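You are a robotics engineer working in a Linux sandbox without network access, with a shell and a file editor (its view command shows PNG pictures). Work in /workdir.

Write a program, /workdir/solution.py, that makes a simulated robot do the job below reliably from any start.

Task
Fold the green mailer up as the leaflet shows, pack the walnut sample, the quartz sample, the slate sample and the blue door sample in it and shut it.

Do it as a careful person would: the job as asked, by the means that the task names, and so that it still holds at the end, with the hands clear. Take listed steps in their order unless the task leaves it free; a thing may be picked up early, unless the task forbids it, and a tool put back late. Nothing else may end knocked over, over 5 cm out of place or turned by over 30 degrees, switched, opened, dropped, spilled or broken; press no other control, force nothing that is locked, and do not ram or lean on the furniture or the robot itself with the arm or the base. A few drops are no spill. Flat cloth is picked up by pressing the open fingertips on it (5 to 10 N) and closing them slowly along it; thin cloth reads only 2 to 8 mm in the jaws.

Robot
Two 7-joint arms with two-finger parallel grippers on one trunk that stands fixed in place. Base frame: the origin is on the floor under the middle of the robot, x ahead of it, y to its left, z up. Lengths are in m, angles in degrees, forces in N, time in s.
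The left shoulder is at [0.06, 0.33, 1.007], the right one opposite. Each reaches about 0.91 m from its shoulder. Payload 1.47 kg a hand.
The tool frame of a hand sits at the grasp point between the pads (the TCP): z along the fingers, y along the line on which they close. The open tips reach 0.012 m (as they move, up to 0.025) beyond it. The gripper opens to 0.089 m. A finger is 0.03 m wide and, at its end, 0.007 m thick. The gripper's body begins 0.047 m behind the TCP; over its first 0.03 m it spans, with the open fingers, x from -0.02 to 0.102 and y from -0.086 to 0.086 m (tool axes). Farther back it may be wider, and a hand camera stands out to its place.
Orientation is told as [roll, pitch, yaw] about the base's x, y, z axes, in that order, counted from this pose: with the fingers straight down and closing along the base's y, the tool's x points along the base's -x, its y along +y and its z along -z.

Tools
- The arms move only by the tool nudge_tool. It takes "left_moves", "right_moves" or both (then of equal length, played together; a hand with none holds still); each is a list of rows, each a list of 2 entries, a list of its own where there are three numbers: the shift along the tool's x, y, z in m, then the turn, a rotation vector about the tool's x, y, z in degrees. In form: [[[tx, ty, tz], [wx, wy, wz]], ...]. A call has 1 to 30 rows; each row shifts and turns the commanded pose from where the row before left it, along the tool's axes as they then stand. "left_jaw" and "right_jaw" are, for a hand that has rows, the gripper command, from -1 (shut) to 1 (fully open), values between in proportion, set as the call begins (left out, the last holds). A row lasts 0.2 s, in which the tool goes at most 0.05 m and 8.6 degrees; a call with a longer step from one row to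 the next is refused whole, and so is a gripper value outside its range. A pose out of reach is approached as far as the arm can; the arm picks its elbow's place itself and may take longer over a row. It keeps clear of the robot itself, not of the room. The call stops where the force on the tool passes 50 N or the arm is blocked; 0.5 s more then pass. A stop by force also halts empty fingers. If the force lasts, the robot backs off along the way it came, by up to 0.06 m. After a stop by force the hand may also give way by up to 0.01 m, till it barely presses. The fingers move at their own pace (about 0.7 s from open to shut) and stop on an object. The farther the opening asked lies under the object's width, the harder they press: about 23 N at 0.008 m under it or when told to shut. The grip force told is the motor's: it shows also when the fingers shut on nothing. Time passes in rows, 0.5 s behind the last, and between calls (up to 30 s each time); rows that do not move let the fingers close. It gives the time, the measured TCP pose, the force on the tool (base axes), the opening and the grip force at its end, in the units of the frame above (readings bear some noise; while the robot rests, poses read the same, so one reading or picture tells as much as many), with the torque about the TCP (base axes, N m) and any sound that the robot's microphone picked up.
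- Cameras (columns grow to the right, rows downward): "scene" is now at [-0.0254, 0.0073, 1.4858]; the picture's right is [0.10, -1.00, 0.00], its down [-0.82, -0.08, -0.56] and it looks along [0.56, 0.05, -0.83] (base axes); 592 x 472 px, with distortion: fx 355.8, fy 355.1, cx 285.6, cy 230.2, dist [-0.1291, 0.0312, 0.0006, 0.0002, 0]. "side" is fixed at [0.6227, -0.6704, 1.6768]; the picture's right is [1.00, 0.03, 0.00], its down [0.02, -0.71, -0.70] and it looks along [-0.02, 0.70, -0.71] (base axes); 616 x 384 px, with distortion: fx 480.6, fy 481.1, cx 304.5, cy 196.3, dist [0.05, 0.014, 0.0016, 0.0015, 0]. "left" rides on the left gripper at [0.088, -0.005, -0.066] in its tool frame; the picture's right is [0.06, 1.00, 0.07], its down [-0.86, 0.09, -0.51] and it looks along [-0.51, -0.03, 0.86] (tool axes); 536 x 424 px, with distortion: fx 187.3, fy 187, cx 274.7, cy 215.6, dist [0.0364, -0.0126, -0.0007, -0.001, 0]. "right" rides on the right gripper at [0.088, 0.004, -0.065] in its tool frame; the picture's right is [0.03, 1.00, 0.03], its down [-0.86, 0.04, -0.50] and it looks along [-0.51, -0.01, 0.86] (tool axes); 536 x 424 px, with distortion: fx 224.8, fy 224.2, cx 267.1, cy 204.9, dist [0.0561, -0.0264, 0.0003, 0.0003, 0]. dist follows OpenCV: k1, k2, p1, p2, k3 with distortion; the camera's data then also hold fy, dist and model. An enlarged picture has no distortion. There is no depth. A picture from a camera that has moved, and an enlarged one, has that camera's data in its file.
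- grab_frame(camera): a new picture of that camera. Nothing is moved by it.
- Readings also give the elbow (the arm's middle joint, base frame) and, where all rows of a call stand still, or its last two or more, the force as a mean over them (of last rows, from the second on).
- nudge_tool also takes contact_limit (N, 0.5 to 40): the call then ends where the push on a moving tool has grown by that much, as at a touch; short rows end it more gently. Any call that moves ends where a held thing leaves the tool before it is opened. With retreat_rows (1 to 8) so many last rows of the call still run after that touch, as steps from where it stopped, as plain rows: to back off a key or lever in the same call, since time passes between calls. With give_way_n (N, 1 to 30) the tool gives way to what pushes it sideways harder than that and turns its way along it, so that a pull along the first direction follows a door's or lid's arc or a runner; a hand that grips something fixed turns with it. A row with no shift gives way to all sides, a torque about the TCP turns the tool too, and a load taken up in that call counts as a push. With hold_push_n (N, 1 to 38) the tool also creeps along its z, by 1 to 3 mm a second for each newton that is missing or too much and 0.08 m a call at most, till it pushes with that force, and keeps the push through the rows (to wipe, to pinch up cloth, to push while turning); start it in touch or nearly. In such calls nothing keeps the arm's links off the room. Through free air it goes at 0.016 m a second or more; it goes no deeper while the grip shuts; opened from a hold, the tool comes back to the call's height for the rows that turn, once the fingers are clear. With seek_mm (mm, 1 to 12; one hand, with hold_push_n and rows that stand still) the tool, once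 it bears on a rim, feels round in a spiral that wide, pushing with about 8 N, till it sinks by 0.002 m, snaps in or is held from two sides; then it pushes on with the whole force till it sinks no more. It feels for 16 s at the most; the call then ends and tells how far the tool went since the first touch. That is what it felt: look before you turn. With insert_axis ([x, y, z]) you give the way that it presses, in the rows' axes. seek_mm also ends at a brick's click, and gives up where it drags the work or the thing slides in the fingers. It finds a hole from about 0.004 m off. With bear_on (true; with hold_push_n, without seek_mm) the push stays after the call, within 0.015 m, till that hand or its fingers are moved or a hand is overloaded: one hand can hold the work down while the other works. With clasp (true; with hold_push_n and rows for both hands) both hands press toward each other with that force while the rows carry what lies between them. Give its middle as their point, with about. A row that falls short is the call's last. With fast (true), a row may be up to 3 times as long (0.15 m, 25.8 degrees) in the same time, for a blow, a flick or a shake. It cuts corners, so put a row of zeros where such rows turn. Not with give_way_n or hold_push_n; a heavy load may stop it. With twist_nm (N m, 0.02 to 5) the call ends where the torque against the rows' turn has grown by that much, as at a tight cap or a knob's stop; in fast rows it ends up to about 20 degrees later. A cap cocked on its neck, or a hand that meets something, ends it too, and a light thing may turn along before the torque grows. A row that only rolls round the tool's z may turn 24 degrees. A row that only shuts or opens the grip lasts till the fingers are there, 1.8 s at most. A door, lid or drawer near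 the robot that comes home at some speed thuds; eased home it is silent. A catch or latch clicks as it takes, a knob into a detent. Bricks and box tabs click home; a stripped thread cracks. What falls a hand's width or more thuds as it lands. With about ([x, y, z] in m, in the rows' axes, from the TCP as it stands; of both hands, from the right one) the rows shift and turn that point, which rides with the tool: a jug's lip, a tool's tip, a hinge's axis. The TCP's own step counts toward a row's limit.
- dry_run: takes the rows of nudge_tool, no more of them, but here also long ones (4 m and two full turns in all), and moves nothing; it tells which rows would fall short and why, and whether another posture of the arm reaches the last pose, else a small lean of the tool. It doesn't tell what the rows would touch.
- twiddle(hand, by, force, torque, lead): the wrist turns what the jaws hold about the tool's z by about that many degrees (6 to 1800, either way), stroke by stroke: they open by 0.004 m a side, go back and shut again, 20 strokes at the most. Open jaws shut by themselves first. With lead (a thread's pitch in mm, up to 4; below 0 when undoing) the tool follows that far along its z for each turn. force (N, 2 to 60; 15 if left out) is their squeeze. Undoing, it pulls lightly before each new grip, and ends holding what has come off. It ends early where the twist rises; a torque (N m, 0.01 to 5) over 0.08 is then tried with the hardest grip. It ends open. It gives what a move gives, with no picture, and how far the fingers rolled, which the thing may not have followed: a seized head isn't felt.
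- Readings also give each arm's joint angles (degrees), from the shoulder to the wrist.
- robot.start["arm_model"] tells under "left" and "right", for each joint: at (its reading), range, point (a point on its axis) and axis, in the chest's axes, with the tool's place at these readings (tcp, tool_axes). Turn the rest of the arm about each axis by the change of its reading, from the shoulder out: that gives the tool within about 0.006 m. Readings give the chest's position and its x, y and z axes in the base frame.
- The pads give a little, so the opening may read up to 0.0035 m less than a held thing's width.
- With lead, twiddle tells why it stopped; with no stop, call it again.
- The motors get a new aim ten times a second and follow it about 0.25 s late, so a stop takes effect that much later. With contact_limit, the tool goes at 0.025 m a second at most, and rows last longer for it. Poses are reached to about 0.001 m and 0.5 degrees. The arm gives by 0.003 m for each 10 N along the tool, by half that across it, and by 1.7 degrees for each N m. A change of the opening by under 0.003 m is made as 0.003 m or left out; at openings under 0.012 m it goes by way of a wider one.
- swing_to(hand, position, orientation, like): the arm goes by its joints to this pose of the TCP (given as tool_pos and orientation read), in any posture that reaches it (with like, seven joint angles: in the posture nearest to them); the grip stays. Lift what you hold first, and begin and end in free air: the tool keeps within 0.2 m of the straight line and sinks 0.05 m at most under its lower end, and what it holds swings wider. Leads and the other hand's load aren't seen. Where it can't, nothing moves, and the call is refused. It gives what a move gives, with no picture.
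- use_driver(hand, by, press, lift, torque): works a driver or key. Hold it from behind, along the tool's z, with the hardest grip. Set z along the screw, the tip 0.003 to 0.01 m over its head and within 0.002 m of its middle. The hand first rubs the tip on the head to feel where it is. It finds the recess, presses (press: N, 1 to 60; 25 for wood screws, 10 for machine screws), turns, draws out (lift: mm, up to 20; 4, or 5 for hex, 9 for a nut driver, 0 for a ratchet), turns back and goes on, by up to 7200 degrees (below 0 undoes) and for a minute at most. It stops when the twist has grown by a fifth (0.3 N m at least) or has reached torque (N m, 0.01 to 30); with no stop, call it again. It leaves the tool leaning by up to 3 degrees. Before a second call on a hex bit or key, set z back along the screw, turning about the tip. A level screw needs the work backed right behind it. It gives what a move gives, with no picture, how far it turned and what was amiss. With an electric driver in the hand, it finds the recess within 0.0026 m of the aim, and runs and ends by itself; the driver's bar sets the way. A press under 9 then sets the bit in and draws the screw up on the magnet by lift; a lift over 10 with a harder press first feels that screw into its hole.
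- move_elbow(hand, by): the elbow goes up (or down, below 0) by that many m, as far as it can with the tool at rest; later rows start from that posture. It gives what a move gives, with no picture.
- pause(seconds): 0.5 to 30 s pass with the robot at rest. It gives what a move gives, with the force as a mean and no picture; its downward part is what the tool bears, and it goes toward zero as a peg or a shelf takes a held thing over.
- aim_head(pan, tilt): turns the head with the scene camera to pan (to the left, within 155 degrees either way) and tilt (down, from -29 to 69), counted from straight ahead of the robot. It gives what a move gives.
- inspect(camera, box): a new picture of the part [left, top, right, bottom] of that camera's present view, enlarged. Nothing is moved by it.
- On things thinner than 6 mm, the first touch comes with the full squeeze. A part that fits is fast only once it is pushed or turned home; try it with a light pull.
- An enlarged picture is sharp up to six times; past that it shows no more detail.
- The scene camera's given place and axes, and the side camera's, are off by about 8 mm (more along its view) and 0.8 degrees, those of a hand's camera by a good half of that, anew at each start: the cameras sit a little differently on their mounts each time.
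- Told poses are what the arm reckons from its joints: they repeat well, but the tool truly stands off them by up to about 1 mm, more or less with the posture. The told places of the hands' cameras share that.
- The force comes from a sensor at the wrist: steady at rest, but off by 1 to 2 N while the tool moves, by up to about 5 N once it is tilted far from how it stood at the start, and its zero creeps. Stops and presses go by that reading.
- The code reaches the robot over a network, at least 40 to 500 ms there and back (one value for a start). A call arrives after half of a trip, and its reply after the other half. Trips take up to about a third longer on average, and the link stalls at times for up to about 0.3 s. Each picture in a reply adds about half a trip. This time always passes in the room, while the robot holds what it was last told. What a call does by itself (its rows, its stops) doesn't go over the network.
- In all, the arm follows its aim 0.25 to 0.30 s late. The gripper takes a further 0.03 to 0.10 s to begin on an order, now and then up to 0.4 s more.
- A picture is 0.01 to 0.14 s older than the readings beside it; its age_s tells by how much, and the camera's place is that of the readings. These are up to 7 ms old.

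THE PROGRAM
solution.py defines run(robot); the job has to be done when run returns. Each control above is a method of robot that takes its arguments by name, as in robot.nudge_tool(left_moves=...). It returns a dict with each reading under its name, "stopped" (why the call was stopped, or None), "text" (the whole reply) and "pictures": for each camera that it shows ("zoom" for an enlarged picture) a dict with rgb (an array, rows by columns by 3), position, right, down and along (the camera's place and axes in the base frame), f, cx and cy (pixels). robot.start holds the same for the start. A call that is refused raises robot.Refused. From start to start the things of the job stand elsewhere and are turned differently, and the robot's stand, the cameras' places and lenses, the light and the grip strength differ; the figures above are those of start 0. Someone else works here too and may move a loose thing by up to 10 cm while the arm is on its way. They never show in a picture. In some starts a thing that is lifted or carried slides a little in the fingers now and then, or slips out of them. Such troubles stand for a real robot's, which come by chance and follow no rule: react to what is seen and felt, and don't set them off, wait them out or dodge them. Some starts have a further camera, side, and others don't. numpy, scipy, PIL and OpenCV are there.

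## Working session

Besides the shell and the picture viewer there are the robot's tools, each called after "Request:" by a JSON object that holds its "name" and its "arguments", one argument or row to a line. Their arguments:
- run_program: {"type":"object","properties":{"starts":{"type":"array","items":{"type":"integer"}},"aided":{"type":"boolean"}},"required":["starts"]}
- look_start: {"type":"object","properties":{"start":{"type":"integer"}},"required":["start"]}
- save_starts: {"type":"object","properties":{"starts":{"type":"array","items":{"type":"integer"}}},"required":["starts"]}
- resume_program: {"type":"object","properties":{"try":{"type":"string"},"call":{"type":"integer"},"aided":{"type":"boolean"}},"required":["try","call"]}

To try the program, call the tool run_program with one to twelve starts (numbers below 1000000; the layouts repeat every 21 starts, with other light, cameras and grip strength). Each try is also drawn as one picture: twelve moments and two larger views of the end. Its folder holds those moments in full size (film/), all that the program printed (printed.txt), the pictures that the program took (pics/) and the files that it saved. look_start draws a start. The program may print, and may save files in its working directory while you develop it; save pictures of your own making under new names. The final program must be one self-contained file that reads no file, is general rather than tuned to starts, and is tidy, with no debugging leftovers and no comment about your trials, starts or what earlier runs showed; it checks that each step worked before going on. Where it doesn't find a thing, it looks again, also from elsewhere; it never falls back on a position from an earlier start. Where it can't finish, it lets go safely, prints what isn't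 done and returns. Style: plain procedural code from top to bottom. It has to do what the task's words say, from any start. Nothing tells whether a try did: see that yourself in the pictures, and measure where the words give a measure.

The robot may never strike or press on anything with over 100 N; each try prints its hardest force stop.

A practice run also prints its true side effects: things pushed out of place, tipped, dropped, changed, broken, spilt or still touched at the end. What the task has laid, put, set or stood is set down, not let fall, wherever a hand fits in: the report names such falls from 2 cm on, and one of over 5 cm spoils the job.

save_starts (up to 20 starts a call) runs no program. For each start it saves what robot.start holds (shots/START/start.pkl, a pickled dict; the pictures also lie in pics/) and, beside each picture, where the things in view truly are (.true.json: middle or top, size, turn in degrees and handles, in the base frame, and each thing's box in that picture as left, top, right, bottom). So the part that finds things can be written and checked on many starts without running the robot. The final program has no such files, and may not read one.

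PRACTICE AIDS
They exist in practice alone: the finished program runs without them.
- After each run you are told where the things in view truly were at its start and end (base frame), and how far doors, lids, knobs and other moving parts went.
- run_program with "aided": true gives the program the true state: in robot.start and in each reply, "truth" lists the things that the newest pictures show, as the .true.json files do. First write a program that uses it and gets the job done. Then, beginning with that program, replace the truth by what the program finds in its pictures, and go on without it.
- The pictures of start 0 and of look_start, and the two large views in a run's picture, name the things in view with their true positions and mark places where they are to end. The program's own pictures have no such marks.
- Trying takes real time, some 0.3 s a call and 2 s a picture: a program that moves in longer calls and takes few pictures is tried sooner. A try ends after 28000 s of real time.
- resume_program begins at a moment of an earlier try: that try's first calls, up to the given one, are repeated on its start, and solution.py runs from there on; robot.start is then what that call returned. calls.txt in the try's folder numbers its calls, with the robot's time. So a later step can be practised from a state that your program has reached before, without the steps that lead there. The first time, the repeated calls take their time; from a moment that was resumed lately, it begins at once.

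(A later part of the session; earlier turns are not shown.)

```bash
cd /workdir && cat dev/see.py
```

```text
# ---------------------------------------------------------------- cameras

def picture(name, shot):
    rgb = np.asarray(shot["rgb"], np.float32)
    return dict(name=name, rgb=rgb, place=1000 * np.array(shot["position"], float), dist=shot.get("dist", np.zeros(5)),
                axes=np.array([shot["right"], shot["down"], shot["along"]], float).T,
                focal=np.array([shot["f"], shot.get("fy", shot["f"])]), middle=np.array([shot["cx"], shot["cy"]]))


def project(pic, points):
    mount = G["mount"][pic["name"]]
    d = ((points - pic["place"]) @ pic["axes"] - mount[:3]) @ Rotation.from_rotvec(mount[3:], degrees=True).as_matrix()
    depth = np.maximum(d[..., 2], 0.45 * np.linalg.norm(d, axis=-1))
    x, y = d[..., 0] / depth, d[..., 1] / depth
    k1, k2, p1, p2, k3 = pic["dist"]
    r = np.minimum(x * x + y * y, 2)
    gain = 1 + r * (k1 + r * (k2 + r * k3))
    bent = x * gain + 2 * p1 * x * y + p2 * (r + 2 * x * x), y * gain + p1 * (r + 2 * y * y) + 2 * p2 * x * y
    return pic["middle"] + pic["focal"] * np.stack(bent, -1)


def read(image, pixels):
    pixels = np.asarray(pixels, np.float32)
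    return cv2.remap(image, pixels[..., 0], pixels[..., 1], cv2.INTER_LINEAR, borderMode=cv2.BORDER_REPLICATE)


def shown(pic, pixels):
    return ((pixels > 2) & (pixels < np.array(pic["rgb"].shape[1::-1]) - 3)).all(-1)


def grid(middle, yaw, half, cell):
    """Level points in rows and columns along the two axes of a frame turned by yaw."""
    a, b = (np.arange(-(h // cell), h // cell + 1) * cell for h in half)
    turn = rot(UP, yaw)
    return middle + a[:, None, None] * turn[:, 0] + b[None, :, None] * turn[:, 1]


def grab(name):
    G["lens"][name] = picture(name, G["robot"].grab_frame(camera=name)["pictures"][name])
    G["lens"][name]["tool"] = measured(name) if name in HANDS else None
    return G["lens"][name]


def zoom(name, points, margin):
    """An enlarged picture of these points and so many mm around them."""
    lens = G["lens"].get(name) or grab(name)
    if name in HANDS:
        (then, old), (now, new) = lens["tool"], measured(name)
        points = (points - now) @ new @ old.T + then
    pixels = project(lens, np.vstack([points + margin * way for way in np.vstack([np.eye(3), -np.eye(3)])]))
    size = np.array(lens["rgb"].shape[1::-1])
    span = size * min(1, (np.ptp(pixels, axis=0) / size).max())
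    corner = np.clip((pixels.min(0) + pixels.max(0) - span) / 2, 0, size - span)
    return picture(name, G["robot"].inspect(camera=name, box=[int(c) for c in (*corner, *(corner + span))])["pictures"]["zoom"])


def green(pic):
    """How surely each pixel shows the mailer's green, from 0 to 1."""
    if "green" not in pic:
        r, g, b = np.moveaxis(cv2.GaussianBlur(pic["rgb"], (0, 0), 0.7), 2, 0)
        pic["green"] = np.clip(((g - r) / (g + r + 20) - 0.04) / 0.13, 0, 1) * np.clip((g - b) / 5, 0, 1) * np.clip((b - r + 14) / 10, 0, 1)
    return pic["green"]


def tones(pic):
    """Brightness and two colour differences, all on a log scale."""
    if "tones" not in pic:
        r, g, b = np.moveaxis(np.log(cv2.GaussianBlur(pic["rgb"], (0, 0), 0.7) + 25), 2, 0)
        pic["tones"] = np.dstack([(r + g + b) / 3, 1.5 * (r - g), 1.5 * (g - b)])
    return pic["tones"]


# ---------------------------------------------------------------- finding the mailer

def placed(name, points, folds, origin, yaw):
    turn, shift = panel_pose(name, folds)
    return origin + (points @ turn.T + shift) @ rot(UP, yaw).T


def spot_mailer(pic):
    """Sets the mailer's rough place and turn by matching its outline over the whole table."""
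    cell, middle = 4, np.array([600, 0, G["origin"][2]])
    points = grid(middle, 0, (600, 900), cell)
    pixels = project(pic, points)
    seen = (read(green(pic), pixels) * shown(pic, pixels)).astype(np.float32)
    found = []
    for yaw in range(0, 360, 5):
        shape = np.zeros((161, 161), np.float32)
        for name, panel in PANELS.items():
            rays = placed(name, np.array([(*p, CARD) for p in panel[3]]), G["folds"], G["origin"], yaw) - pic["place"]
            shadow = pic["place"] + rays * (middle[2] - pic["place"][2]) / rays[:, 2:] - G["origin"]
            cv2.fillPoly(shape, [np.round(shadow[:, 1::-1] / cell + 80).astype(np.int32)], 1)
        match = cv2.filter2D(seen, -1, 2 * shape - cv2.dilate(shape, np.ones((13, 13))), borderType=cv2.BORDER_CONSTANT) / shape.sum()
        found.append((match.max(), yaw, points.reshape(-1, 3)[match.argmax()]))
    score, G["yaw"], G["origin"] = max(found, key=lambda f: f[0])
    return score


def rims():
    """Points along each panel's outline, their outward directions, and whether they lie on a cut edge."""
    result = {}
    for name, (_, _, _, outline) in PANELS.items():
        rows = []
        for a, b in zip(np.array(outline, float), np.roll(outline, -1, 0)):
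            count = int(np.linalg.norm(b - a) // 5)
            rows += [(*(a + (b - a) * (k + 0.5) / count), 0, *unit([(b - a)[1], (a - b)[0], 0])) for k in range(count)]
        points, out = np.hsplit(np.array(rows), 2)
        result[name] = points, out, ~np.any([within(p[3], points + 0.5 * out) for p in PANELS.values()], 0)
    return result


RIMS = rims()


def covered(pic, points, reach):
    """Whether the mailer lies on the sight line to each point, at most that far behind it."""
    hit = np.zeros(len(points), bool)
    for name, panel in PANELS.items():
        turn, shift = panel_pose(name, G["folds"])
        eye = (local(pic["place"]) - shift) @ turn
        rays = (points - pic["place"]) @ rot(UP, G["yaw"]) @ turn
        for face in (0, CARD):
            t = (face - eye[2]) / (rays[:, 2] + 1e-9)
            hit |= (t > 0) & ((t - 1) * np.linalg.norm(rays, axis=1) < reach) & within(panel[3], eye + t[:, None] * rays)
    return hit


def rim_profiles(pic, names, reach):
    """For each point where a panel's green should be seen to end: its panel, its place on the blank, the outward
    direction in the picture, the pixels along that direction, and how sharply the green falls off at each."""
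    rows = []
    for name in names:
        points, out, cut = RIMS[name]
        turn, shift = panel_pose(name, G["folds"])
        sight = (local(pic["place"]) - shift) @ turn - points
        sight /= np.linalg.norm(sight, axis=1)[:, None]
        facing = (sight * out).sum(1)
        points = points + np.outer((sight[:, 2] > 0) ^ (~cut & (facing > 0)), [0, 0, CARD])
        near = placed(name, np.stack([points, points + np.cross(UP, out), points + 4 * out], 1), G["folds"], G["origin"], G["yaw"])
        rows.append([column[abs(sight[:, 2]) > 0.04] for column in (np.full(len(cut), name), points, near, cut & (facing > 0.45))])
    panel, points, near, brown = (np.concatenate(column) for column in zip(*rows))
    pixels = project(pic, near)
    normal = (pixels[:, 1] - pixels[:, 0])[:, ::-1] * [1, -1]
    normal *= (np.sign((normal * (pixels[:, 2] - pixels[:, 0])).sum(1)) / (np.linalg.norm(normal, axis=1) + 1e-9))[:, None]
    keep = shown(pic, pixels[:, 0]) & ~covered(pic, near[:, 0], -4) & (brown | ~covered(pic, near[:, 2], 1000))
    line = pixels[keep, :1] + np.arange(-reach - 2, reach + 2.1, 0.5)[:, None] * normal[keep, None]
    level = read(green(pic), line) if keep.any() else line[..., 0]
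    return panel[keep], points[keep], normal[keep], line[:, 4:-4], level[:, 1:-7] - level[:, 7:-1]


def rim_matches(pic, reach):
    """The rim points that are found within so many pixels, with where they are found; and their share of all."""
    panel, points, normal, line, fall = rim_profiles(pic, PANELS, reach)
    best = (fall * np.exp(-0.7 * np.linspace(-1, 1, fall.shape[1]) ** 2)).argmax(1)
    keep = np.flatnonzero(fall[np.arange(len(best)), best] > 0.4)
    target, normal = line[keep, best[keep]], normal[keep]
    if len(keep):
        offsets = np.arange(-3, 3.1, 0.5)
        slope = np.maximum(-np.diff(read(pic["rgb"][..., 1] - pic["rgb"][..., 0], target[:, None] + offsets[:, None] * normal[:, None])), 0.01) ** 3
        target = target + normal * (slope @ (offsets[1:] - 0.25) / slope.sum(1))[:, None]
    return panel[keep], points[keep], normal, target, len(keep) / max(len(best), 40)


def fit_mailer(pics, creases=(), cameras=(), height=False, reaches=(16, 12, 8, 4, 2, 2)):
    """Refines the mailer's place, the named creases and the named cameras' mounts. Gives the least share of its rim seen."""
    def apply(x):
        G["origin"] = np.array([x[0], x[1], x[2] if height else G["origin"][2]])
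        G["yaw"] = wrap(x[3])
        G["folds"].update(zip(creases, x[4:]))
        G["mount"].update(zip(cameras, x[4 + len(creases):].reshape(-1, 6)))

    def misses(x):
        apply(x)
        parts = [np.zeros(0)]
        for pic, (panel, points, normal, target, _) in zip(pics, found):
            world = points.copy()
            for name in set(panel):
                world[panel == name] = placed(name, points[panel == name], G["folds"], G["origin"], G["yaw"])
            parts.append(((project(pic, world) - target) * normal).sum(1))
        return np.concatenate(parts)

    prior = np.array([*G["origin"], G["yaw"], *(G["folds"].get(c, 0) for c in creases), *[0] * 6 * len(cameras)], float)
    spread = np.array([50, 50, 50, 20] + [4] * len(creases) + [3, 3, 3, 0.3, 0.3, 0.3] * len(cameras))
    x = np.concatenate([prior[:4 + len(creases)]] + [G["mount"][c] for c in cameras])
    for reach in reaches:
        found = [rim_matches(pic, reach) for pic in pics]
        miss = misses(x)
        slopes = np.array([misses(x + 0.01 * e) - miss for e in np.eye(len(x))]) / 0.01
        step = np.zeros(len(x))
        for _ in range(8):
            weighted = slopes / (1 + ((miss + step @ slopes) / (0.35 * reach)) ** 2) / reach
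            step = -np.linalg.solve(weighted @ slopes.T + np.diag(spread ** -2.0), weighted @ miss + (x - prior) / spread ** 2)
        x = x + step
        apply(x)
    return min(f[4] for f in found)


def scan_crease(pic, name):
    """Sets a crease to the angle at which the rims that turn with it fit the picture best."""
    moving = [name]
    for panel in PANELS:
        if PANELS[panel][0] in moving:
            moving.append(panel)
    expected, scores = G["folds"].get(name, 0), {}
    for angle in range(-21, 130, 3):
        G["folds"][name] = angle
        scores[angle] = (rim_profiles(pic, moving, 2)[4].max(1) - 0.3).sum() - 0.01 * abs(angle - expected)
    G["folds"][name] = max(scores, key=scores.get)


# ---------------------------------------------------------------- finding the table, the leaflet and the samples

def line_strength(pic, points, across):
    """How much the colour changes across each row of points, along most of that row."""
    ahead, behind = project(pic, points + across), project(pic, points - across)
    change = np.linalg.norm(read(tones(pic), ahead) - read(tones(pic), behind), axis=-1)
    usable = shown(pic, ahead) & (read(green(pic), ahead) + read(green(pic), behind) < 0.5)
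    ranked = np.sort(np.where(usable, change, np.inf), axis=1)
    count = usable.sum(1)
    return np.where(count > 0.25 * usable.shape[1], ranked[np.arange(len(count)), count // 3], 0)


def find_edge(pics, nearest, farthest, yaws, half):
    """Sets the table's front edge: its x at y = 0, and the direction that leads square onto the table."""
    found = []
    for yaw in yaws:
        points = grid(np.array([(nearest + farthest) / 2, 0, G["origin"][2]]), yaw, ((farthest - nearest) / 2, half), 2)[:, ::4]
        strength = sum(np.sqrt(line_strength(pic, points, rot(UP, yaw) @ [3, 0, 0])) for pic in pics)
        x, y, _ = points[strength.argmax(), 0]
        found.append((strength.max(), x + y * sin(yaw) / cos(yaw), yaw))
    _, G["edge"], G["square"] = max(found)


def on_table(depth, left, z=0.0):
    """The point so far behind the table's edge and so far along it to the left."""
    return np.stack(np.broadcast_arrays(depth, left, z), -1) @ rot(UP, G["square"]).T + [G["edge"], 0, G["origin"][2]]


def table_place(points):
    return (points - on_table(0, 0)) @ rot(UP, G["square"])


def find_ends(pic):
    """Sets where the table ends on the right and on the left."""
    lefts = np.arange(-1000.0, 1000, 4)
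    strength = ndimage.maximum_filter1d(line_strength(pic, on_table(np.arange(20, 520, 8), lefts[:, None]), rot(UP, G["square"]) @ [0, 6, 0]), 9)
    span = TABLE_WIDTH // 4
    first = (np.sqrt(strength[:-span]) + np.sqrt(strength[span:])).argmax()
    G["ends"] = lefts[first], lefts[first + span]


def leaflet_points(foot, yaw, left, up):
    """Points of a leaflet that stands with the middle of its foot there."""
    return foot + np.stack([up * sin(LEAFLET_LEAN), left, up * cos(LEAFLET_LEAN)], -1) @ rot(UP, yaw).T


def find_leaflet(pic):
    """Sets the place and turn of the leaflet, a light sheet, from its foot and its two sides."""
    t = np.linspace(0.05, 0.95, 12)
    feet = on_table(np.arange(280, 700, 6.0), np.arange(G["ends"][0] + 200, G["ends"][1] - 200, 6)[:, None]).reshape(-1, 1, 3)
    light, found = np.log(pic["rgb"][..., 1:].mean(2) + 25), []
    for yaw in G["square"] + np.arange(-24, 25, 2):
        levels = []
        for inset in (5, -5):
            half = LEAFLET_WIDTH / 2 - inset
            left, up = np.r_[(2 * t - 1) * half, 0 * t + half, 0 * t - half], np.r_[0 * t + 1.5 * inset, 220 * t, 220 * t]
            levels.append(read(light, project(pic, leaflet_points(feet, yaw, left, up))))
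        score = np.clip(levels[0] - levels[1], -0.1, 0.25).mean(1)
        found.append((score.max(), yaw, feet[score.argmax(), 0]))
    score, yaw, foot = max(found, key=lambda f: f[0])
    G["leaflet"] = foot, yaw
    return score


def block_scores(pic, middle, yaw, half, cell, size):
    """For a block of this size and turn, standing at each point of a grid: how clearly its four sides show."""
    points, lines, score = grid(middle, yaw, half, cell), [], 0
    for z in (size[2], 0):
        image = read(tones(pic), project(pic, points + z * UP))
        slopes = [np.roll(image, 1, axis) - np.roll(image, -1, axis) for axis in (0, 1)]
        power = [(s * s).sum(-1, keepdims=True) for s in slopes]
        runs = (int(0.9 * size[1] / cell) | 1, 1), (1, int(0.9 * size[0] / cell) | 1)
        lines.append([np.linalg.norm(cv2.blur(s * p / (sum(power) + 1e-6) / (np.sqrt(sum(power)) + 0.1), run), axis=-1)
                      for s, p, run in zip(slopes, power, runs)])
    toward = (pic["place"] - points) @ rot(UP, yaw)
    for axis, (upper, lower) in enumerate(zip(*lines)):
        for sign in (-1, 1):
            side = np.where(sign * toward[..., axis] > 0, (upper + lower) / 2, upper)
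            score = score + 0.25 / (0.01 + np.roll(side, -sign * round(size[axis] / 2 / cell), axis))
    inner = int(size[0] / 2 / cell) + 2
    keep = (slice(inner, -inner),) * 2
    return points[keep].reshape(-1, 3), (shown(pic, project(pic, points)) / score)[keep].ravel()


def find_blocks(pic, middle, radius, cell, count, size=SAMPLE, allowed=None):
    """The clearest blocks around a point, each as its score, the middle of its foot and the direction of its length."""
    rows, blocks = [], []
    for yaw in range(-90, 90, 10 if cell > 2 else 3):
        points, score = block_scores(pic, middle, yaw, (radius + 40, radius + 40), cell, size)
        score *= (np.linalg.norm(points - middle, axis=1) < radius) & (allowed(points) if allowed else True)
        best = np.argpartition(-score, 600)[:600]
        tops = points[best, None] + grid(size[2] * UP, yaw, (0.4 * size[0], 0.4 * size[1]), 12).reshape(-1, 3)
        bare = read(green(pic), project(pic, tops)).mean(1) < 0.3
        rows.append(np.column_stack([score[best] * bare, points[best], np.full(600, yaw)]))
    rows = np.vstack(rows)
    while len(rows) and len(blocks) < count:
        row = rows[rows[:, 0].argmax()]
        blocks.append((row[0], row[1:4], row[4]))
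        rows = rows[np.linalg.norm(rows[:, 1:4] - row[1:4], axis=1) > 35]
    return blocks
```

```bash
cd /workdir && ./lg 043_start10 "lock the right" 250 | head -60; sed -n '236,250p' runs/043_start10/calls.txt | cut -c1-200
```

```text
runs/043_start10
== lock the right side 217 487.1
#220 pinch l -44.5,-52.2,34.5 e 0.5,-0.8,-0.5 F 0.2,-0.2,0.4 w2.9 B=80 F=90 Lbe=79 Lfe=82 Rfe=82 |-0.5,-0.4,1.1,0.1
#224 straight B=85 F=90 Lbe=79 Lfe=82 Rfe=82 |0.0,0.5,1.1,-0.2
#226 under l -51.3,-52.2,42.3 e -0.2,-0.8,-0.6 F 0.5,-0.0,0.7 w2.9 r 206.0,-9.6,14.2 e -1.0,0.4,0.2 F -1.0,0.5,2.0 B=84 F=90 Lbe=79 Lfe=82 Lout=8 |-3.3,-0.5,16.1,0.2 tilt 8
#228 lift l -44.0,-50.7,33.2 e 1.0,0.7,7.2 F -2.2,-4.1,14.7 w3.2 r 69.0,-9.8,73.7 e -0.7,0.2,1.9 F 0.5,-0.0,2.3 F=90 Lbe=79 Lfe=82 Rbe=90 Rfe=90 Rin=13 Rout=90 Rtop=61 |-0.3,0.9,1.1,0.0
#229 top l -43.8,-50.6,32.9 e 1.2,0.8,6.9 F -1.8,-3.7,14.1 w3.2 r 67.5,-18.8,49.9 e -2.5,1.2,3.9 F -2.9,1.7,4.1 F=90 Lbe=79 Lfe=82 Rbe=89 Rfe=89 Rin=69 Rout=88 Rtop=74 |-0.3,0.9,1.1,0.0
#231 push l -37.7,-49.7,33.7 e 7.3,1.7,7.7 F 7.3,-0.2,10.8 w3.2 r 82.0,-21.3,20.7 e -7.0,-1.3,-0.5 F -10.1,0.0,-4.1 B=82 F=90 Lbe=79 Lfe=82 Rbe=90 Rfe=90 Rin=110 Rout=90 Rtop=70 |7.0,1.5,3.1,-0.7 tilt 1
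#234 touch r 96.5,-9.7,63.3 e 0.0,0.0,0.0 F -0.4,0.0,0.7 F=89 Lbe=79 Lfe=82 Rbe=89 Rfe=90 Rin=104 Rout=90 Rtop=76 |2.6,2.3,1.1,-0.4
   [235 nudge_tool] heard: click
#235 press r 94.5,-8.1,61.4 e -2.1,1.6,14.1 F 2.7,-10.0,25.2 F=89 Lbe=79 Lfe=82 Rbe=91 Rfe=90 Rin=92 Rout=90 Rtop=88 |2.0,2.9,1.1,-0.0
#241 locate 0.97 523,-19,731 -88.8 B:90 lid:-2 Router:89 Lfe=82 Rfe=89 Rin=91 Rout=90 Rtop=88 |-0.5,-0.5,1.1,-0.4
== lock the left side 241 551.6
#244 pinch r 45.3,-51.2,35.4 e 0.3,0.2,0.4 F -1.1,0.4,1.9 w2.9 B=88 F=90 Lfe=82 Rbe=89 Rfe=89 Rin=91 Rout=90 Rtop=88 |-0.6,0.5,1.1,0.0
#247 under l -202.9,-7.5,20.9 e 4.1,2.5,6.8 F -0.7,-0.1,0.4 r 51.6,-50.5,43.0 e 0.5,0.9,0.1 F -0.4,0.3,1.3 w2.9 B=88 F=90 Lout=3 Rbe=89 Rfe=89 Rin=91 Rout=90 Rtop=88 |2.2,0.9,16.1,-0.1 tilt 9
#249 lift l -65.9,-8.5,80.1 e 3.8,1.5,8.3 F -0.3,-0.8,2.0 r 44.4,-49.1,34.7 e -0.6,2.3,8.7 F 0.4,-3.5,17.7 w3.2 F=90 Lfe=90 Lin=13 Lout=90 Ltop=56 Rfe=89 Rin=91 Rout=90 Rtop=88 |-1.3,1.9,1.1,-0.0
#250 top l -65.9,-18.1,55.8 e 4.1,1.9,9.8 F 0.3,-0.3,5.3 r 44.3,-49.0,34.6 e -0.7,2.4,8.6 F 0.6,-3.2,17.5 w3.2 F=90 Lbe=90 Lfe=90 Lin=12 Lout=90 Ltop=99 Rfe=89 Rin=91 Rout=90 Rtop=88 |-1.3,2.2,1.1,0.3
#252 push l -74.8,-20.2,29.6 e 14.2,-0.2,8.4 F 13.5,-1.0,0.2 r 36.7,-48.8,34.5 e -8.3,2.6,8.5 F -10.8,1.1,13.6 w3.2 F=90 Lbe=89 Lfe=89 Lin=64 Lout=89 Ltop=97 Rfe=89 Rin=91 Rout=90 Rtop=88 |-9.8,1.6,2.1,1.4 tilt 1
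#261 locate 0.89 525,-19,731 -88.7 B:90 lid:-2 Louter:30 Lfe=84 Lin=28 Lout=35 Ltop=45 Rfe=89 Rin=91 Rout=90 Rtop=88 |-0.5,-0.5,1.1,-0.2
== lock the left side 261 603.8
#264 pinch r 44.3,-50.3,35.4 e -0.7,1.1,0.4 F -0.9,0.4,1.5 w2.9 B=88 F=90 Lfe=84 Rbe=89 Rfe=89 Rin=91 Rout=90 Rtop=88 |-0.5,1.2,1.1,-0.1
#267 lift l -101.2,-18.3,72.9 e 3.8,1.7,7.9 F -0.4,-0.3,0.4 r 43.7,-48.2,34.6 e -1.3,3.2,8.6 F -0.1,-2.5,17.2 w3.2 F=90 Lfe=88 Lin=34 Lout=70 Ltop=58 Rfe=89 Rin=91 Rout=90 Rtop=88 |-1.1,2.8,1.1,-0.5
#268 top l -66.2,-17.8,59.8 e 3.8,2.2,13.8 F -2.4,-4.3,12.1 r 43.6,-48.3,34.3 e -1.4,3.1,8.3 F -0.2,-1.4,15.7 w3.2 F=90 Lbe=93 Lfe=92 Lin=52 Lout=66 Ltop=64 Rfe=89 Rin=91 Rout=90 Rtop=88 |-1.1,3.3,1.1,-0.2
#270 push l -59.3,-14.7,51.4 e 29.7,5.3,30.2 F 25.1,-1.8,26.3 r 35.5,-47.8,34.2 e -9.5,3.6,8.2 F -13.6,4.3,9.4 w2.9 F=89 Lbe=100 Lfe=88 Lin=104 Lout=76 Ltop=17 Rfe=89 Rin=91 Rout=90 Rtop=88 |-9.4,4.3,1.1,0.2
   [271 nudge_tool] stopped in row 10 (left hand): the force on the tool passed its limit at 51 N (the readings are from after the stop)
HINDERED stopped in row 10 (left hand): the force on the tool passed its limit at 51 N (the readings are from after the stop)
#279 locate 0.91 529,-10,731 -88.4 F:90 B:92 lid:-2 Louter:51 Lfe:87 Lbe:-12 Router:89 Rfe:93 Rbe:75 |-0.1,-0.3,1.1,0.4
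== lock the left side 279 653.0
#282 pinch r 44.4,-52.1,35.0 e -0.6,-0.7,0.0 F -0.8,0.5,1.9 w3.2 B=90 F=90 Lfe=86 Rbe=89 Rfe=89 Rin=91 Rout=90 Rtop=88 |-0.4,-0.6,1.1,0.2
#285 lift l -105.1,-20.3,65.7 e -0.1,-0.3,0.7 F -0.0,-0.2,0.7 r 43.9,-49.9,34.7 e -1.1,1.5,8.7 F 0.8,-4.5,19.3 w3.2 F=91 Lfe=88 Lin=64 Lout=62 Ltop=46 Rfe=89 Rin=91 Rout=90 Rtop=88 |-0.7,0.8,1.1,0.1
#286 top l -69.1,-20.4,59.6 e 0.9,-0.4,13.6 F -5.5,-9.9,25.4 r 43.6,-50.0,34.1 e -1.4,1.4,8.1 F 0.1,-2.7,17.2 w3.2 F=91 Lbe=99 Lfe=99 Lin=90 Lout=62 Ltop=30 Rfe=89 Rin=91 Rout=90 Rtop=88 |-0.7,0.8,1.1,0.1
#288 push l -85.1,-21.9,21.2 e 3.9,-1.9,-0.0 F 6.6,-0.4,-2.4 r 41.4,-49.6,33.8 e -3.6,1.8,7.8 F -3.9,-0.9,15.0 w3.2 F=90 Lbe=86 Lfe=83 Lin=55 Lout=33 Ltop=31 Rfe=89 Rin=91 Rout=90 Rtop=88 |-3.5,1.6,1.1,0.7
#297 locate 0.86 529,-10,731 -88.2 B:92 lid:-2 Louter:38 Lfe=85 Lin=48 Lout=38 Ltop=30 Rfe=89 Rin=91 Rout=90 Rtop=88 |-0.2,-0.4,1.1,-0.0
Traceback (most recent call last):
  File "solution.py", line 1427, in run
    work(*step)
    ~~~~^^^^^^^
  File "solution.py", line 1403, in work
    raise Unfinished("could not " + what)
<run_path>.Unfinished: could not lock the left side

236 544.9 s nudge_tool
237 546.1 s nudge_tool
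238 547.7 s nudge_tool
239 550.0 s nudge_tool
240 551.6 s nudge_tool
241 551.9 s inspect
242 556.4 s nudge_tool
243 558.6 s nudge_tool
244 560.4 s nudge_tool
245 562.0 s nudge_tool
246 565.1 s nudge_tool
247 566.5 s nudge_tool
248 568.3 s nudge_tool
249 574.2 s nudge_tool
250 580.0 s nudge_tool
```

```bash
cd /workdir
ls runs | tail -12; grep -v "^   q" runs/036*/log.txt | cut -c1-220 | tail -32
```

```text
033_start0
034_start0
035_start0
036_start0
037_start0
038_start0
039_start0
040_start0
041_start0
042_start20
042_start6
043_start10
#159 pinch l -44.4,-50.6,35.0 e 0.6,0.8,7.0 F -1.5,-3.9,12.9 w3.2 B=88 F=90 Lbe=89 Lfe=89 Lin=85 Lout=90 Ltop=94 Rfe=-8 |1,0,0
#161 FE r 78.3,-21.5,12.0 e 0.4,0.1,0.6 F 0.9,0.9,0.1 F=90 Lbe=89 Lfe=89 Lin=85 Lout=90 Ltop=94 Rbe=-7 Rfe=148 Rtop=1 |-0,2,0
#163 BE r 82.2,23.6,12.4 e 5.4,0.0,-0.6 F 7.6,-0.8,0.2 F=90 Lfe=89 Lin=85 Lout=90 Ltop=94 Rbe=131 Rfe=108 Rtop=1 |-3,4,1
#164 ears B=90 F=90 Lbe=89 Lfe=89 Lin=85 Lout=90 Ltop=94 Rtop=1 |-2,4,0
#166 under r 205.2,-9.9,13.8 e 0.2,0.1,0.2 F 0.1,-0.1,0.3 B=90 F=90 Lbe=89 Lfe=89 Lin=85 Lout=90 Ltop=94 Rout=2 Rtop=1 |-2,-1,0 tilt 8
#168 lift r 70.1,-10.4,72.7 e 0.4,-0.4,0.9 F 0.4,0.3,1.4 l -43.6,-50.0,34.2 e 1.4,1.4,8.2 F -1.5,-5.5,16.1 w3.2 F=90 Lfe=89 Lin=85 Lout=90 Ltop=94 Rfe=90 Rin=13 Rout=90 Rtop=62 |1,1,0
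#169 top r 68.4,-19.2,49.6 e -1.6,0.8,3.6 F -2.2,1.3,6.7 F=90 Lfe=89 Lin=85 Lout=90 Ltop=94 Rbe=89 Rfe=89 Rin=40 Rout=89 Rtop=99 |1,1,0
#170 roll r 62.9,-21.0,13.9 e -6.1,-1.0,1.7 F -8.7,-0.4,2.7 F=90 Lfe=89 Lin=85 Lout=90 Ltop=94 Rbe=89 Rfe=89 Rin=62 Rout=89 Rtop=98 |4,1,-1
#171 push r 83.0,-22.6,19.9 e -6.0,-2.6,-1.3 F -9.3,0.1,0.2 F=90 Lfe=89 Lin=85 Lout=90 Ltop=94 Rbe=90 Rfe=90 Rin=109 Rout=90 Rtop=71 |8,1,-1 tilt 1
   [172 nudge_tool] heard: click
#172 ease r 78.0,-20.1,10.2 e 1.0,-0.1,0.0 F -0.3,0.3,0.2 F=90 Lfe=89 Lin=85 Lout=90 Ltop=94 Rbe=89 Rfe=89 Rin=98 Rout=90 Rtop=81 |5,2,0
#174 touch r 97.0,-10.8,62.0 e 0.0,0.0,0.0 F 0.1,0.3,0.2 F=90 Lfe=89 Lin=85 Ltop=94 Rbe=89 Rfe=89 Rin=96 Rout=90 Rtop=83 |4,2,0
#175 press r 95.8,-9.4,60.3 e -1.2,1.4,15.3 F 2.2,-11.9,29.8 F=89 Lfe=89 Lin=85 Ltop=94 Rbe=90 Rfe=90 Rin=85 Rout=90 Rtop=94 |4,2,0
#176 done B=89 F=90 Lbe=89 Lfe=89 Lin=85 Lout=90 Ltop=94 |4,2,0
#179 free Lfe=89 Lout=90 Ltop=94 Rbe=89 Rfe=89 Rin=85 Rout=90 Rtop=94 |3,1,0
```

```bash
cd /workdir && grep -v "^   q" runs/035*/log.txt | cut -c1-220 | tail -24; nproc; free -g | head -2
```

```text
#130 top l -66.1,-19.6,56.1 e 1.9,0.4,4.1 F 0.3,-0.6,8.1 B=80 F=90 Lbe=95 Lfe=90 Lin=37 Lout=90 Ltop=81 Rfe=-8 |0,0,-0
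#131 top l -64.2,-20.0,49.7 e 2.8,0.0,2.7 F 1.6,-0.2,6.1 B=81 F=90 Lbe=94 Lfe=90 Lin=53 Lout=90 Ltop=81 Rfe=-8 |0,0,-0
#132 top l -64.7,-20.3,48.4 e 2.3,-0.3,1.4 F 1.2,0.7,4.2 B=81 F=90 Lbe=89 Lfe=89 Lin=53 Lout=88 Ltop=83 Rfe=-8 |-1,0,-0
#133 R l -58.2,-20.2,13.5 e 0.8,-0.2,-0.5 F 1.6,0.4,0.3 r 44.0,-50.6,33.8 e -0.2,0.4,4.0 F 2.2,-3.4,17.3 w3.2 B=82 F=90 Lbe=89 Lfe=89 Lin=77 Lout=89 Ltop=83 Rfe=-8 |-1,0,-0
#134 R-84 l -65.2,-20.7,12.1 e 3.8,-0.7,-0.1 F 4.9,-0.4,1.0 B=82 F=90 Lbe=89 Lfe=89 Lin=86 Lout=89 Ltop=82 Rfe=-8 |-1,0,-0
#135 R-92 l -72.5,-21.6,13.7 e 4.5,-1.6,-1.5 F 5.8,-0.4,-1.6 B=82 F=90 Lbe=89 Lfe=89 Lin=99 Lout=89 Ltop=73 Rfe=-8 |-4,0,1
#136 R-96 l -77.8,-21.6,14.8 e 3.2,-1.6,-2.4 F 4.3,-0.8,-1.2 B=82 F=90 Lbe=90 Lfe=90 Lin=109 Lout=90 Ltop=70 Rfe=-8 |-4,0,1
#137 R-100 l -80.1,-22.3,16.5 e 4.9,-2.3,-2.7 F 6.9,-0.4,-3.0 B=82 F=90 Lbe=90 Lfe=90 Lin=110 Lout=90 Ltop=70 Rfe=-8 |-5,0,1
#138 R-104 l -82.8,-22.8,18.5 e 6.2,-2.8,-2.7 F 9.2,-0.5,-4.4 B=82 F=90 Lbe=90 Lfe=90 Lin=110 Lout=90 Ltop=70 Rfe=-8 |-8,0,1 tilt 1
#139 R-107 l -84.1,-23.1,19.0 e 7.9,-3.1,-2.2 F 10.8,-0.7,-4.5 B=82 F=90 Lbe=90 Lfe=90 Lin=110 Lout=90 Ltop=70 Rfe=-8 |-9,0,1 tilt 1
#140 R-104 l -84.2,-22.2,17.0 e 4.8,-2.2,-1.2 F 7.3,-1.7,-0.5 B=82 F=90 Lbe=90 Lfe=90 Lin=110 Lout=90 Ltop=70 Rfe=-8 |-9,0,1 tilt 1
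#141 R-100 l -83.4,-20.4,14.4 e 1.6,-0.4,-0.8 F 2.8,-0.8,1.9 B=82 F=89 Lbe=90 Lfe=90 Lin=108 Lout=90 Ltop=72 Rfe=-8 |-8,0,1
#142 R-96 l -80.2,-20.0,10.8 e 0.8,0.0,-1.4 F 0.4,-0.5,0.3 B=82 F=89 Lbe=89 Lfe=90 Lin=107 Lout=90 Ltop=72 Rfe=-8 |-6,0,1
#143 R-92 l -76.3,-20.2,8.9 e 0.7,-0.2,-1.3 F -0.1,-0.1,0.0 B=82 F=89 Lbe=89 Lfe=90 Lin=107 Lout=90 Ltop=72 Rfe=-8 |-6,0,1
#144 rel l -59.6,-20.8,16.7 e 0.4,-0.8,-1.3 F -0.3,-0.4,-0.2 r 39.1,-50.5,33.3 e -5.1,0.4,3.4 F -4.3,-0.2,13.6 w3.2 B=82 F=89 Lbe=89 Lfe=90 Lin=107 Lout=90 Ltop=72 Rfe=-8 |-6,0,1
#146 touch l -97.2,-10.3,62.6 e 0.0,0.0,0.0 F 0.2,-0.1,0.4 F=89 Lbe=89 Lfe=90 Lin=104 Lout=90 Ltop=75 Rfe=-8 |-5,0,1
#147 press l -97.1,-9.9,62.1 e 0.2,0.4,3.5 F -1.3,-2.4,6.4 F=89 Lbe=90 Lfe=90 Lin=102 Lout=90 Ltop=77 Rfe=-8 |-5,0,1
   [148 nudge_tool] heard: click
#148 press l -96.3,-9.6,61.6 e 0.9,0.7,7.0 F -1.5,-3.8,12.0 F=89 Lbe=91 Lfe=90 Lin=99 Lout=90 Ltop=80 Rfe=-8 |-5,1,-0
#149 press l -95.8,-9.4,60.5 e 1.5,1.0,9.9 F -2.3,-5.9,16.7 F=89 Lbe=90 Lfe=90 Lin=89 Lout=90 Ltop=90 Rfe=-8 |-5,1,-0
#150 press l -95.7,-9.3,60.2 e 1.6,1.0,13.6 F -3.0,-9.1,24.2 F=89 Lbe=90 Lfe=90 Lin=86 Lout=90 Ltop=93 Rfe=-8 |-5,1,-0
#151 press l -95.6,-9.2,60.1 e 1.6,1.1,17.5 F -4.2,-11.9,30.0 F=89 Lbe=90 Lfe=90 Lin=85 Lout=90 Ltop=94 Rfe=-8 |-5,1,-0
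#152 up l -98.3,-10.2,67.4 e -0.3,-0.2,-0.6 F 0.1,-0.5,0.1 F=89 Lbe=89 Lfe=89 Lin=85 Lout=90 Ltop=94 Rfe=-8 |-6,0,1
#153 up l -200.5,-9.7,99.6 e -0.5,0.3,-0.4 F -0.2,-0.5,0.3 B=88 F=90 Ltop=94 Rbe=-7 Rfe=-8 Rtop=1 |-5,0,1
2
               total        used        free      shared  buff/cache   available
Mem:               3           0           3           0           0           3
```

```bash
cd /workdir && ./lg 043_start10 "raise the back" 200 "fold the left ears" | grep -v locate | head -60; ls runs/043_start10 | head -60 | tr '\n' ' '
```

```text
runs/043_start10
== raise the back wall 89 166.8
#106 seesaw l -124.5,228.1,19.5 e 0.5,-1.9,1.5 F 0.2,0.0,0.3 r 24.6,-90.7,1.0 e -0.4,-0.7,1.9 F -0.4,0.5,2.8 F=-2 |-0.7,-2.2,13.1,0.2 tilt 13
   q left -19,56,29,90,46,55,-128
   q right 33,13,20,143,152,1,-3
#116 hold r -14.2,-12.9,9.5 e -3.5,2.9,9.8 F 0.2,0.6,21.8 |7.7,-7.7,1.1,-3.7
   q right 27,20,25,133,117,-3,28
#118 B l -67.8,28.8,182.7 e 0.2,-1.3,2.4 F 0.3,0.0,0.2 r -14.2,-12.9,9.5 e -3.5,2.9,9.8 F 0.3,0.8,21.7 |7.6,-7.8,1.1,-3.6
   q left -33,1,44,137,72,64,-133
== raise the back wall 122 246.6
#129 seesaw l -124.6,228.2,19.3 e 0.4,-1.8,1.3 F 0.3,-0.1,0.2 r 25.1,-89.6,0.2 e 0.1,0.4,1.1 F -0.2,-0.1,2.7 F=-2 |-1.0,-2.1,12.1,0.7 tilt 13
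   q left -8,56,17,85,54,63,-131
   q right -50,-27,113,152,120,22,55
#139 hold r -14.6,-10.7,9.9 e -4.1,3.5,7.4 F -2.8,4.2,21.5 B=7 lid=5 |7.8,-8.1,1.1,-3.0
   q right -67,-34,118,140,108,29,61
#141 B l -67.3,29.5,182.1 e 0.7,-0.5,1.9 F -2.2,1.0,-0.1 r -14.6,-10.8,9.9 e -4.0,3.4,7.4 F -2.6,3.9,21.8 B=92 lid=9 |7.8,-8.1,1.1,-3.0
   q left -14,3,25,135,70,66,-133
== fold the front wall 145 300.0
#152 hold l 15.7,15.1,9.3 e 2.3,5.5,11.2 F -0.5,-0.6,20.9 B=46 |0.0,-0.2,1.1,-0.3
   q left 22,22,21,132,46,19,77
#153 below l 15.7,15.2,9.3 e 2.3,5.5,11.2 F -0.5,-0.7,21.1 r 29.5,-109.7,-38.8 e -0.5,0.5,0.1 F -0.4,0.2,0.6 B=46 |0.0,-0.2,1.1,-0.3
   q right -56,-30,130,153,22,6,157
#154 F75 l 15.7,15.3,9.3 e 2.3,5.6,11.2 F -0.9,-1.4,23.1 r 30.4,-73.4,36.7 e 0.4,-1.7,-1.4 F 0.5,-3.6,-1.7 B=46 F=77 |0.0,-0.2,1.1,-0.3
#156 F150 l 15.7,15.4,9.3 e 2.3,5.7,11.2 F -0.8,-0.9,22.5 r 29.4,-16.1,24.4 e -0.6,0.3,1.4 F 2.2,-2.3,9.7 B=46 F=154 Lfe=-57 Rfe=-57 |-0.0,0.0,1.1,-0.0
   q right -92,-9,143,152,44,4,111
== move the mailer onto the table 160 336.5
#163 pinch r 28.9,-51.6,35.2 e -1.1,-0.2,0.2 F 0.0,0.0,0.7 w2.9 B=45 F=90 Lfe=-29 Rfe=-29 |-1.1,-0.2,1.1,0.4
== fold the back wall 169 354.7
#176 hold r 124.0,-11.8,11.1 e -1.2,7.0,11.0 F -2.0,1.1,21.1 B=42 F=89 Rfe=-29 |-1.2,1.4,1.1,0.1
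   q right -6,24,18,129,53,32,53
#178 B146 l -67.6,-86.3,117.1 e 0.4,0.1,0.0 F 0.9,0.8,1.5 r 124.0,-11.8,11.1 e -1.2,7.0,11.0 F -2.0,1.0,21.3 Lfe=-29 lid=12 Rfe=-29 |-1.1,1.0,1.1,0.6
   q left -62,22,84,143,60,29,-123
#180 B150 l 20.0,21.0,31.9 e -0.0,4.7,7.0 F -1.6,1.7,12.6 r 124.0,-11.9,11.1 e -1.2,6.9,11.0 F -1.9,1.2,20.8 B=146 F=89 Lbe=-22 Rbe=-22 Rfe=-29 |-1.2,1.2,1.1,0.1
   q left -1,42,35,103,5,37,-69
== fold the left ears 185 402.9
0005_locate.pkl 0010_locate.pkl 0010_table.pkl 0012_sample.pkl 0013_sample.pkl 0014_sample.pkl 0015_sample.pkl 0019_sample.pkl 0027_sample.pkl 0028_sample.pkl 0029_sample.pkl 0030_sample.pkl 0034_sample.pkl 0046_sample.pkl 0047_sample.pkl 0048_sample.pkl 0049_sample.pkl 0052_sample.pkl 0064_sample.pkl 0065_sample.pkl 0066_sample.pkl 0067_sample.pkl 0068_locate.pkl 0073_locate.pkl 0089_calibrate.pkl 0089_state.pkl 0094_locate.pkl 0099_locate.pkl 0104_locate.pkl 0122_locate.pkl 0122_state.pkl 0127_locate.pkl 0145_locate.pkl 0145_state.pkl 0160_locate.pkl 0160_state.pkl 0169_locate.pkl 0169_state.pkl 0185_locate.pkl 0185_state.pkl 0201_locate.pkl 0201_state.pkl 0217_locate.pkl 0217_state.pkl 0241_locate.pkl 0241_state.pkl 0261_locate.pkl 0261_state.pkl 0279_locate.pkl 0279_state.pkl 0297_locate.pkl calls.txt film film.png log.txt pics printed.txt solution.py 
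```

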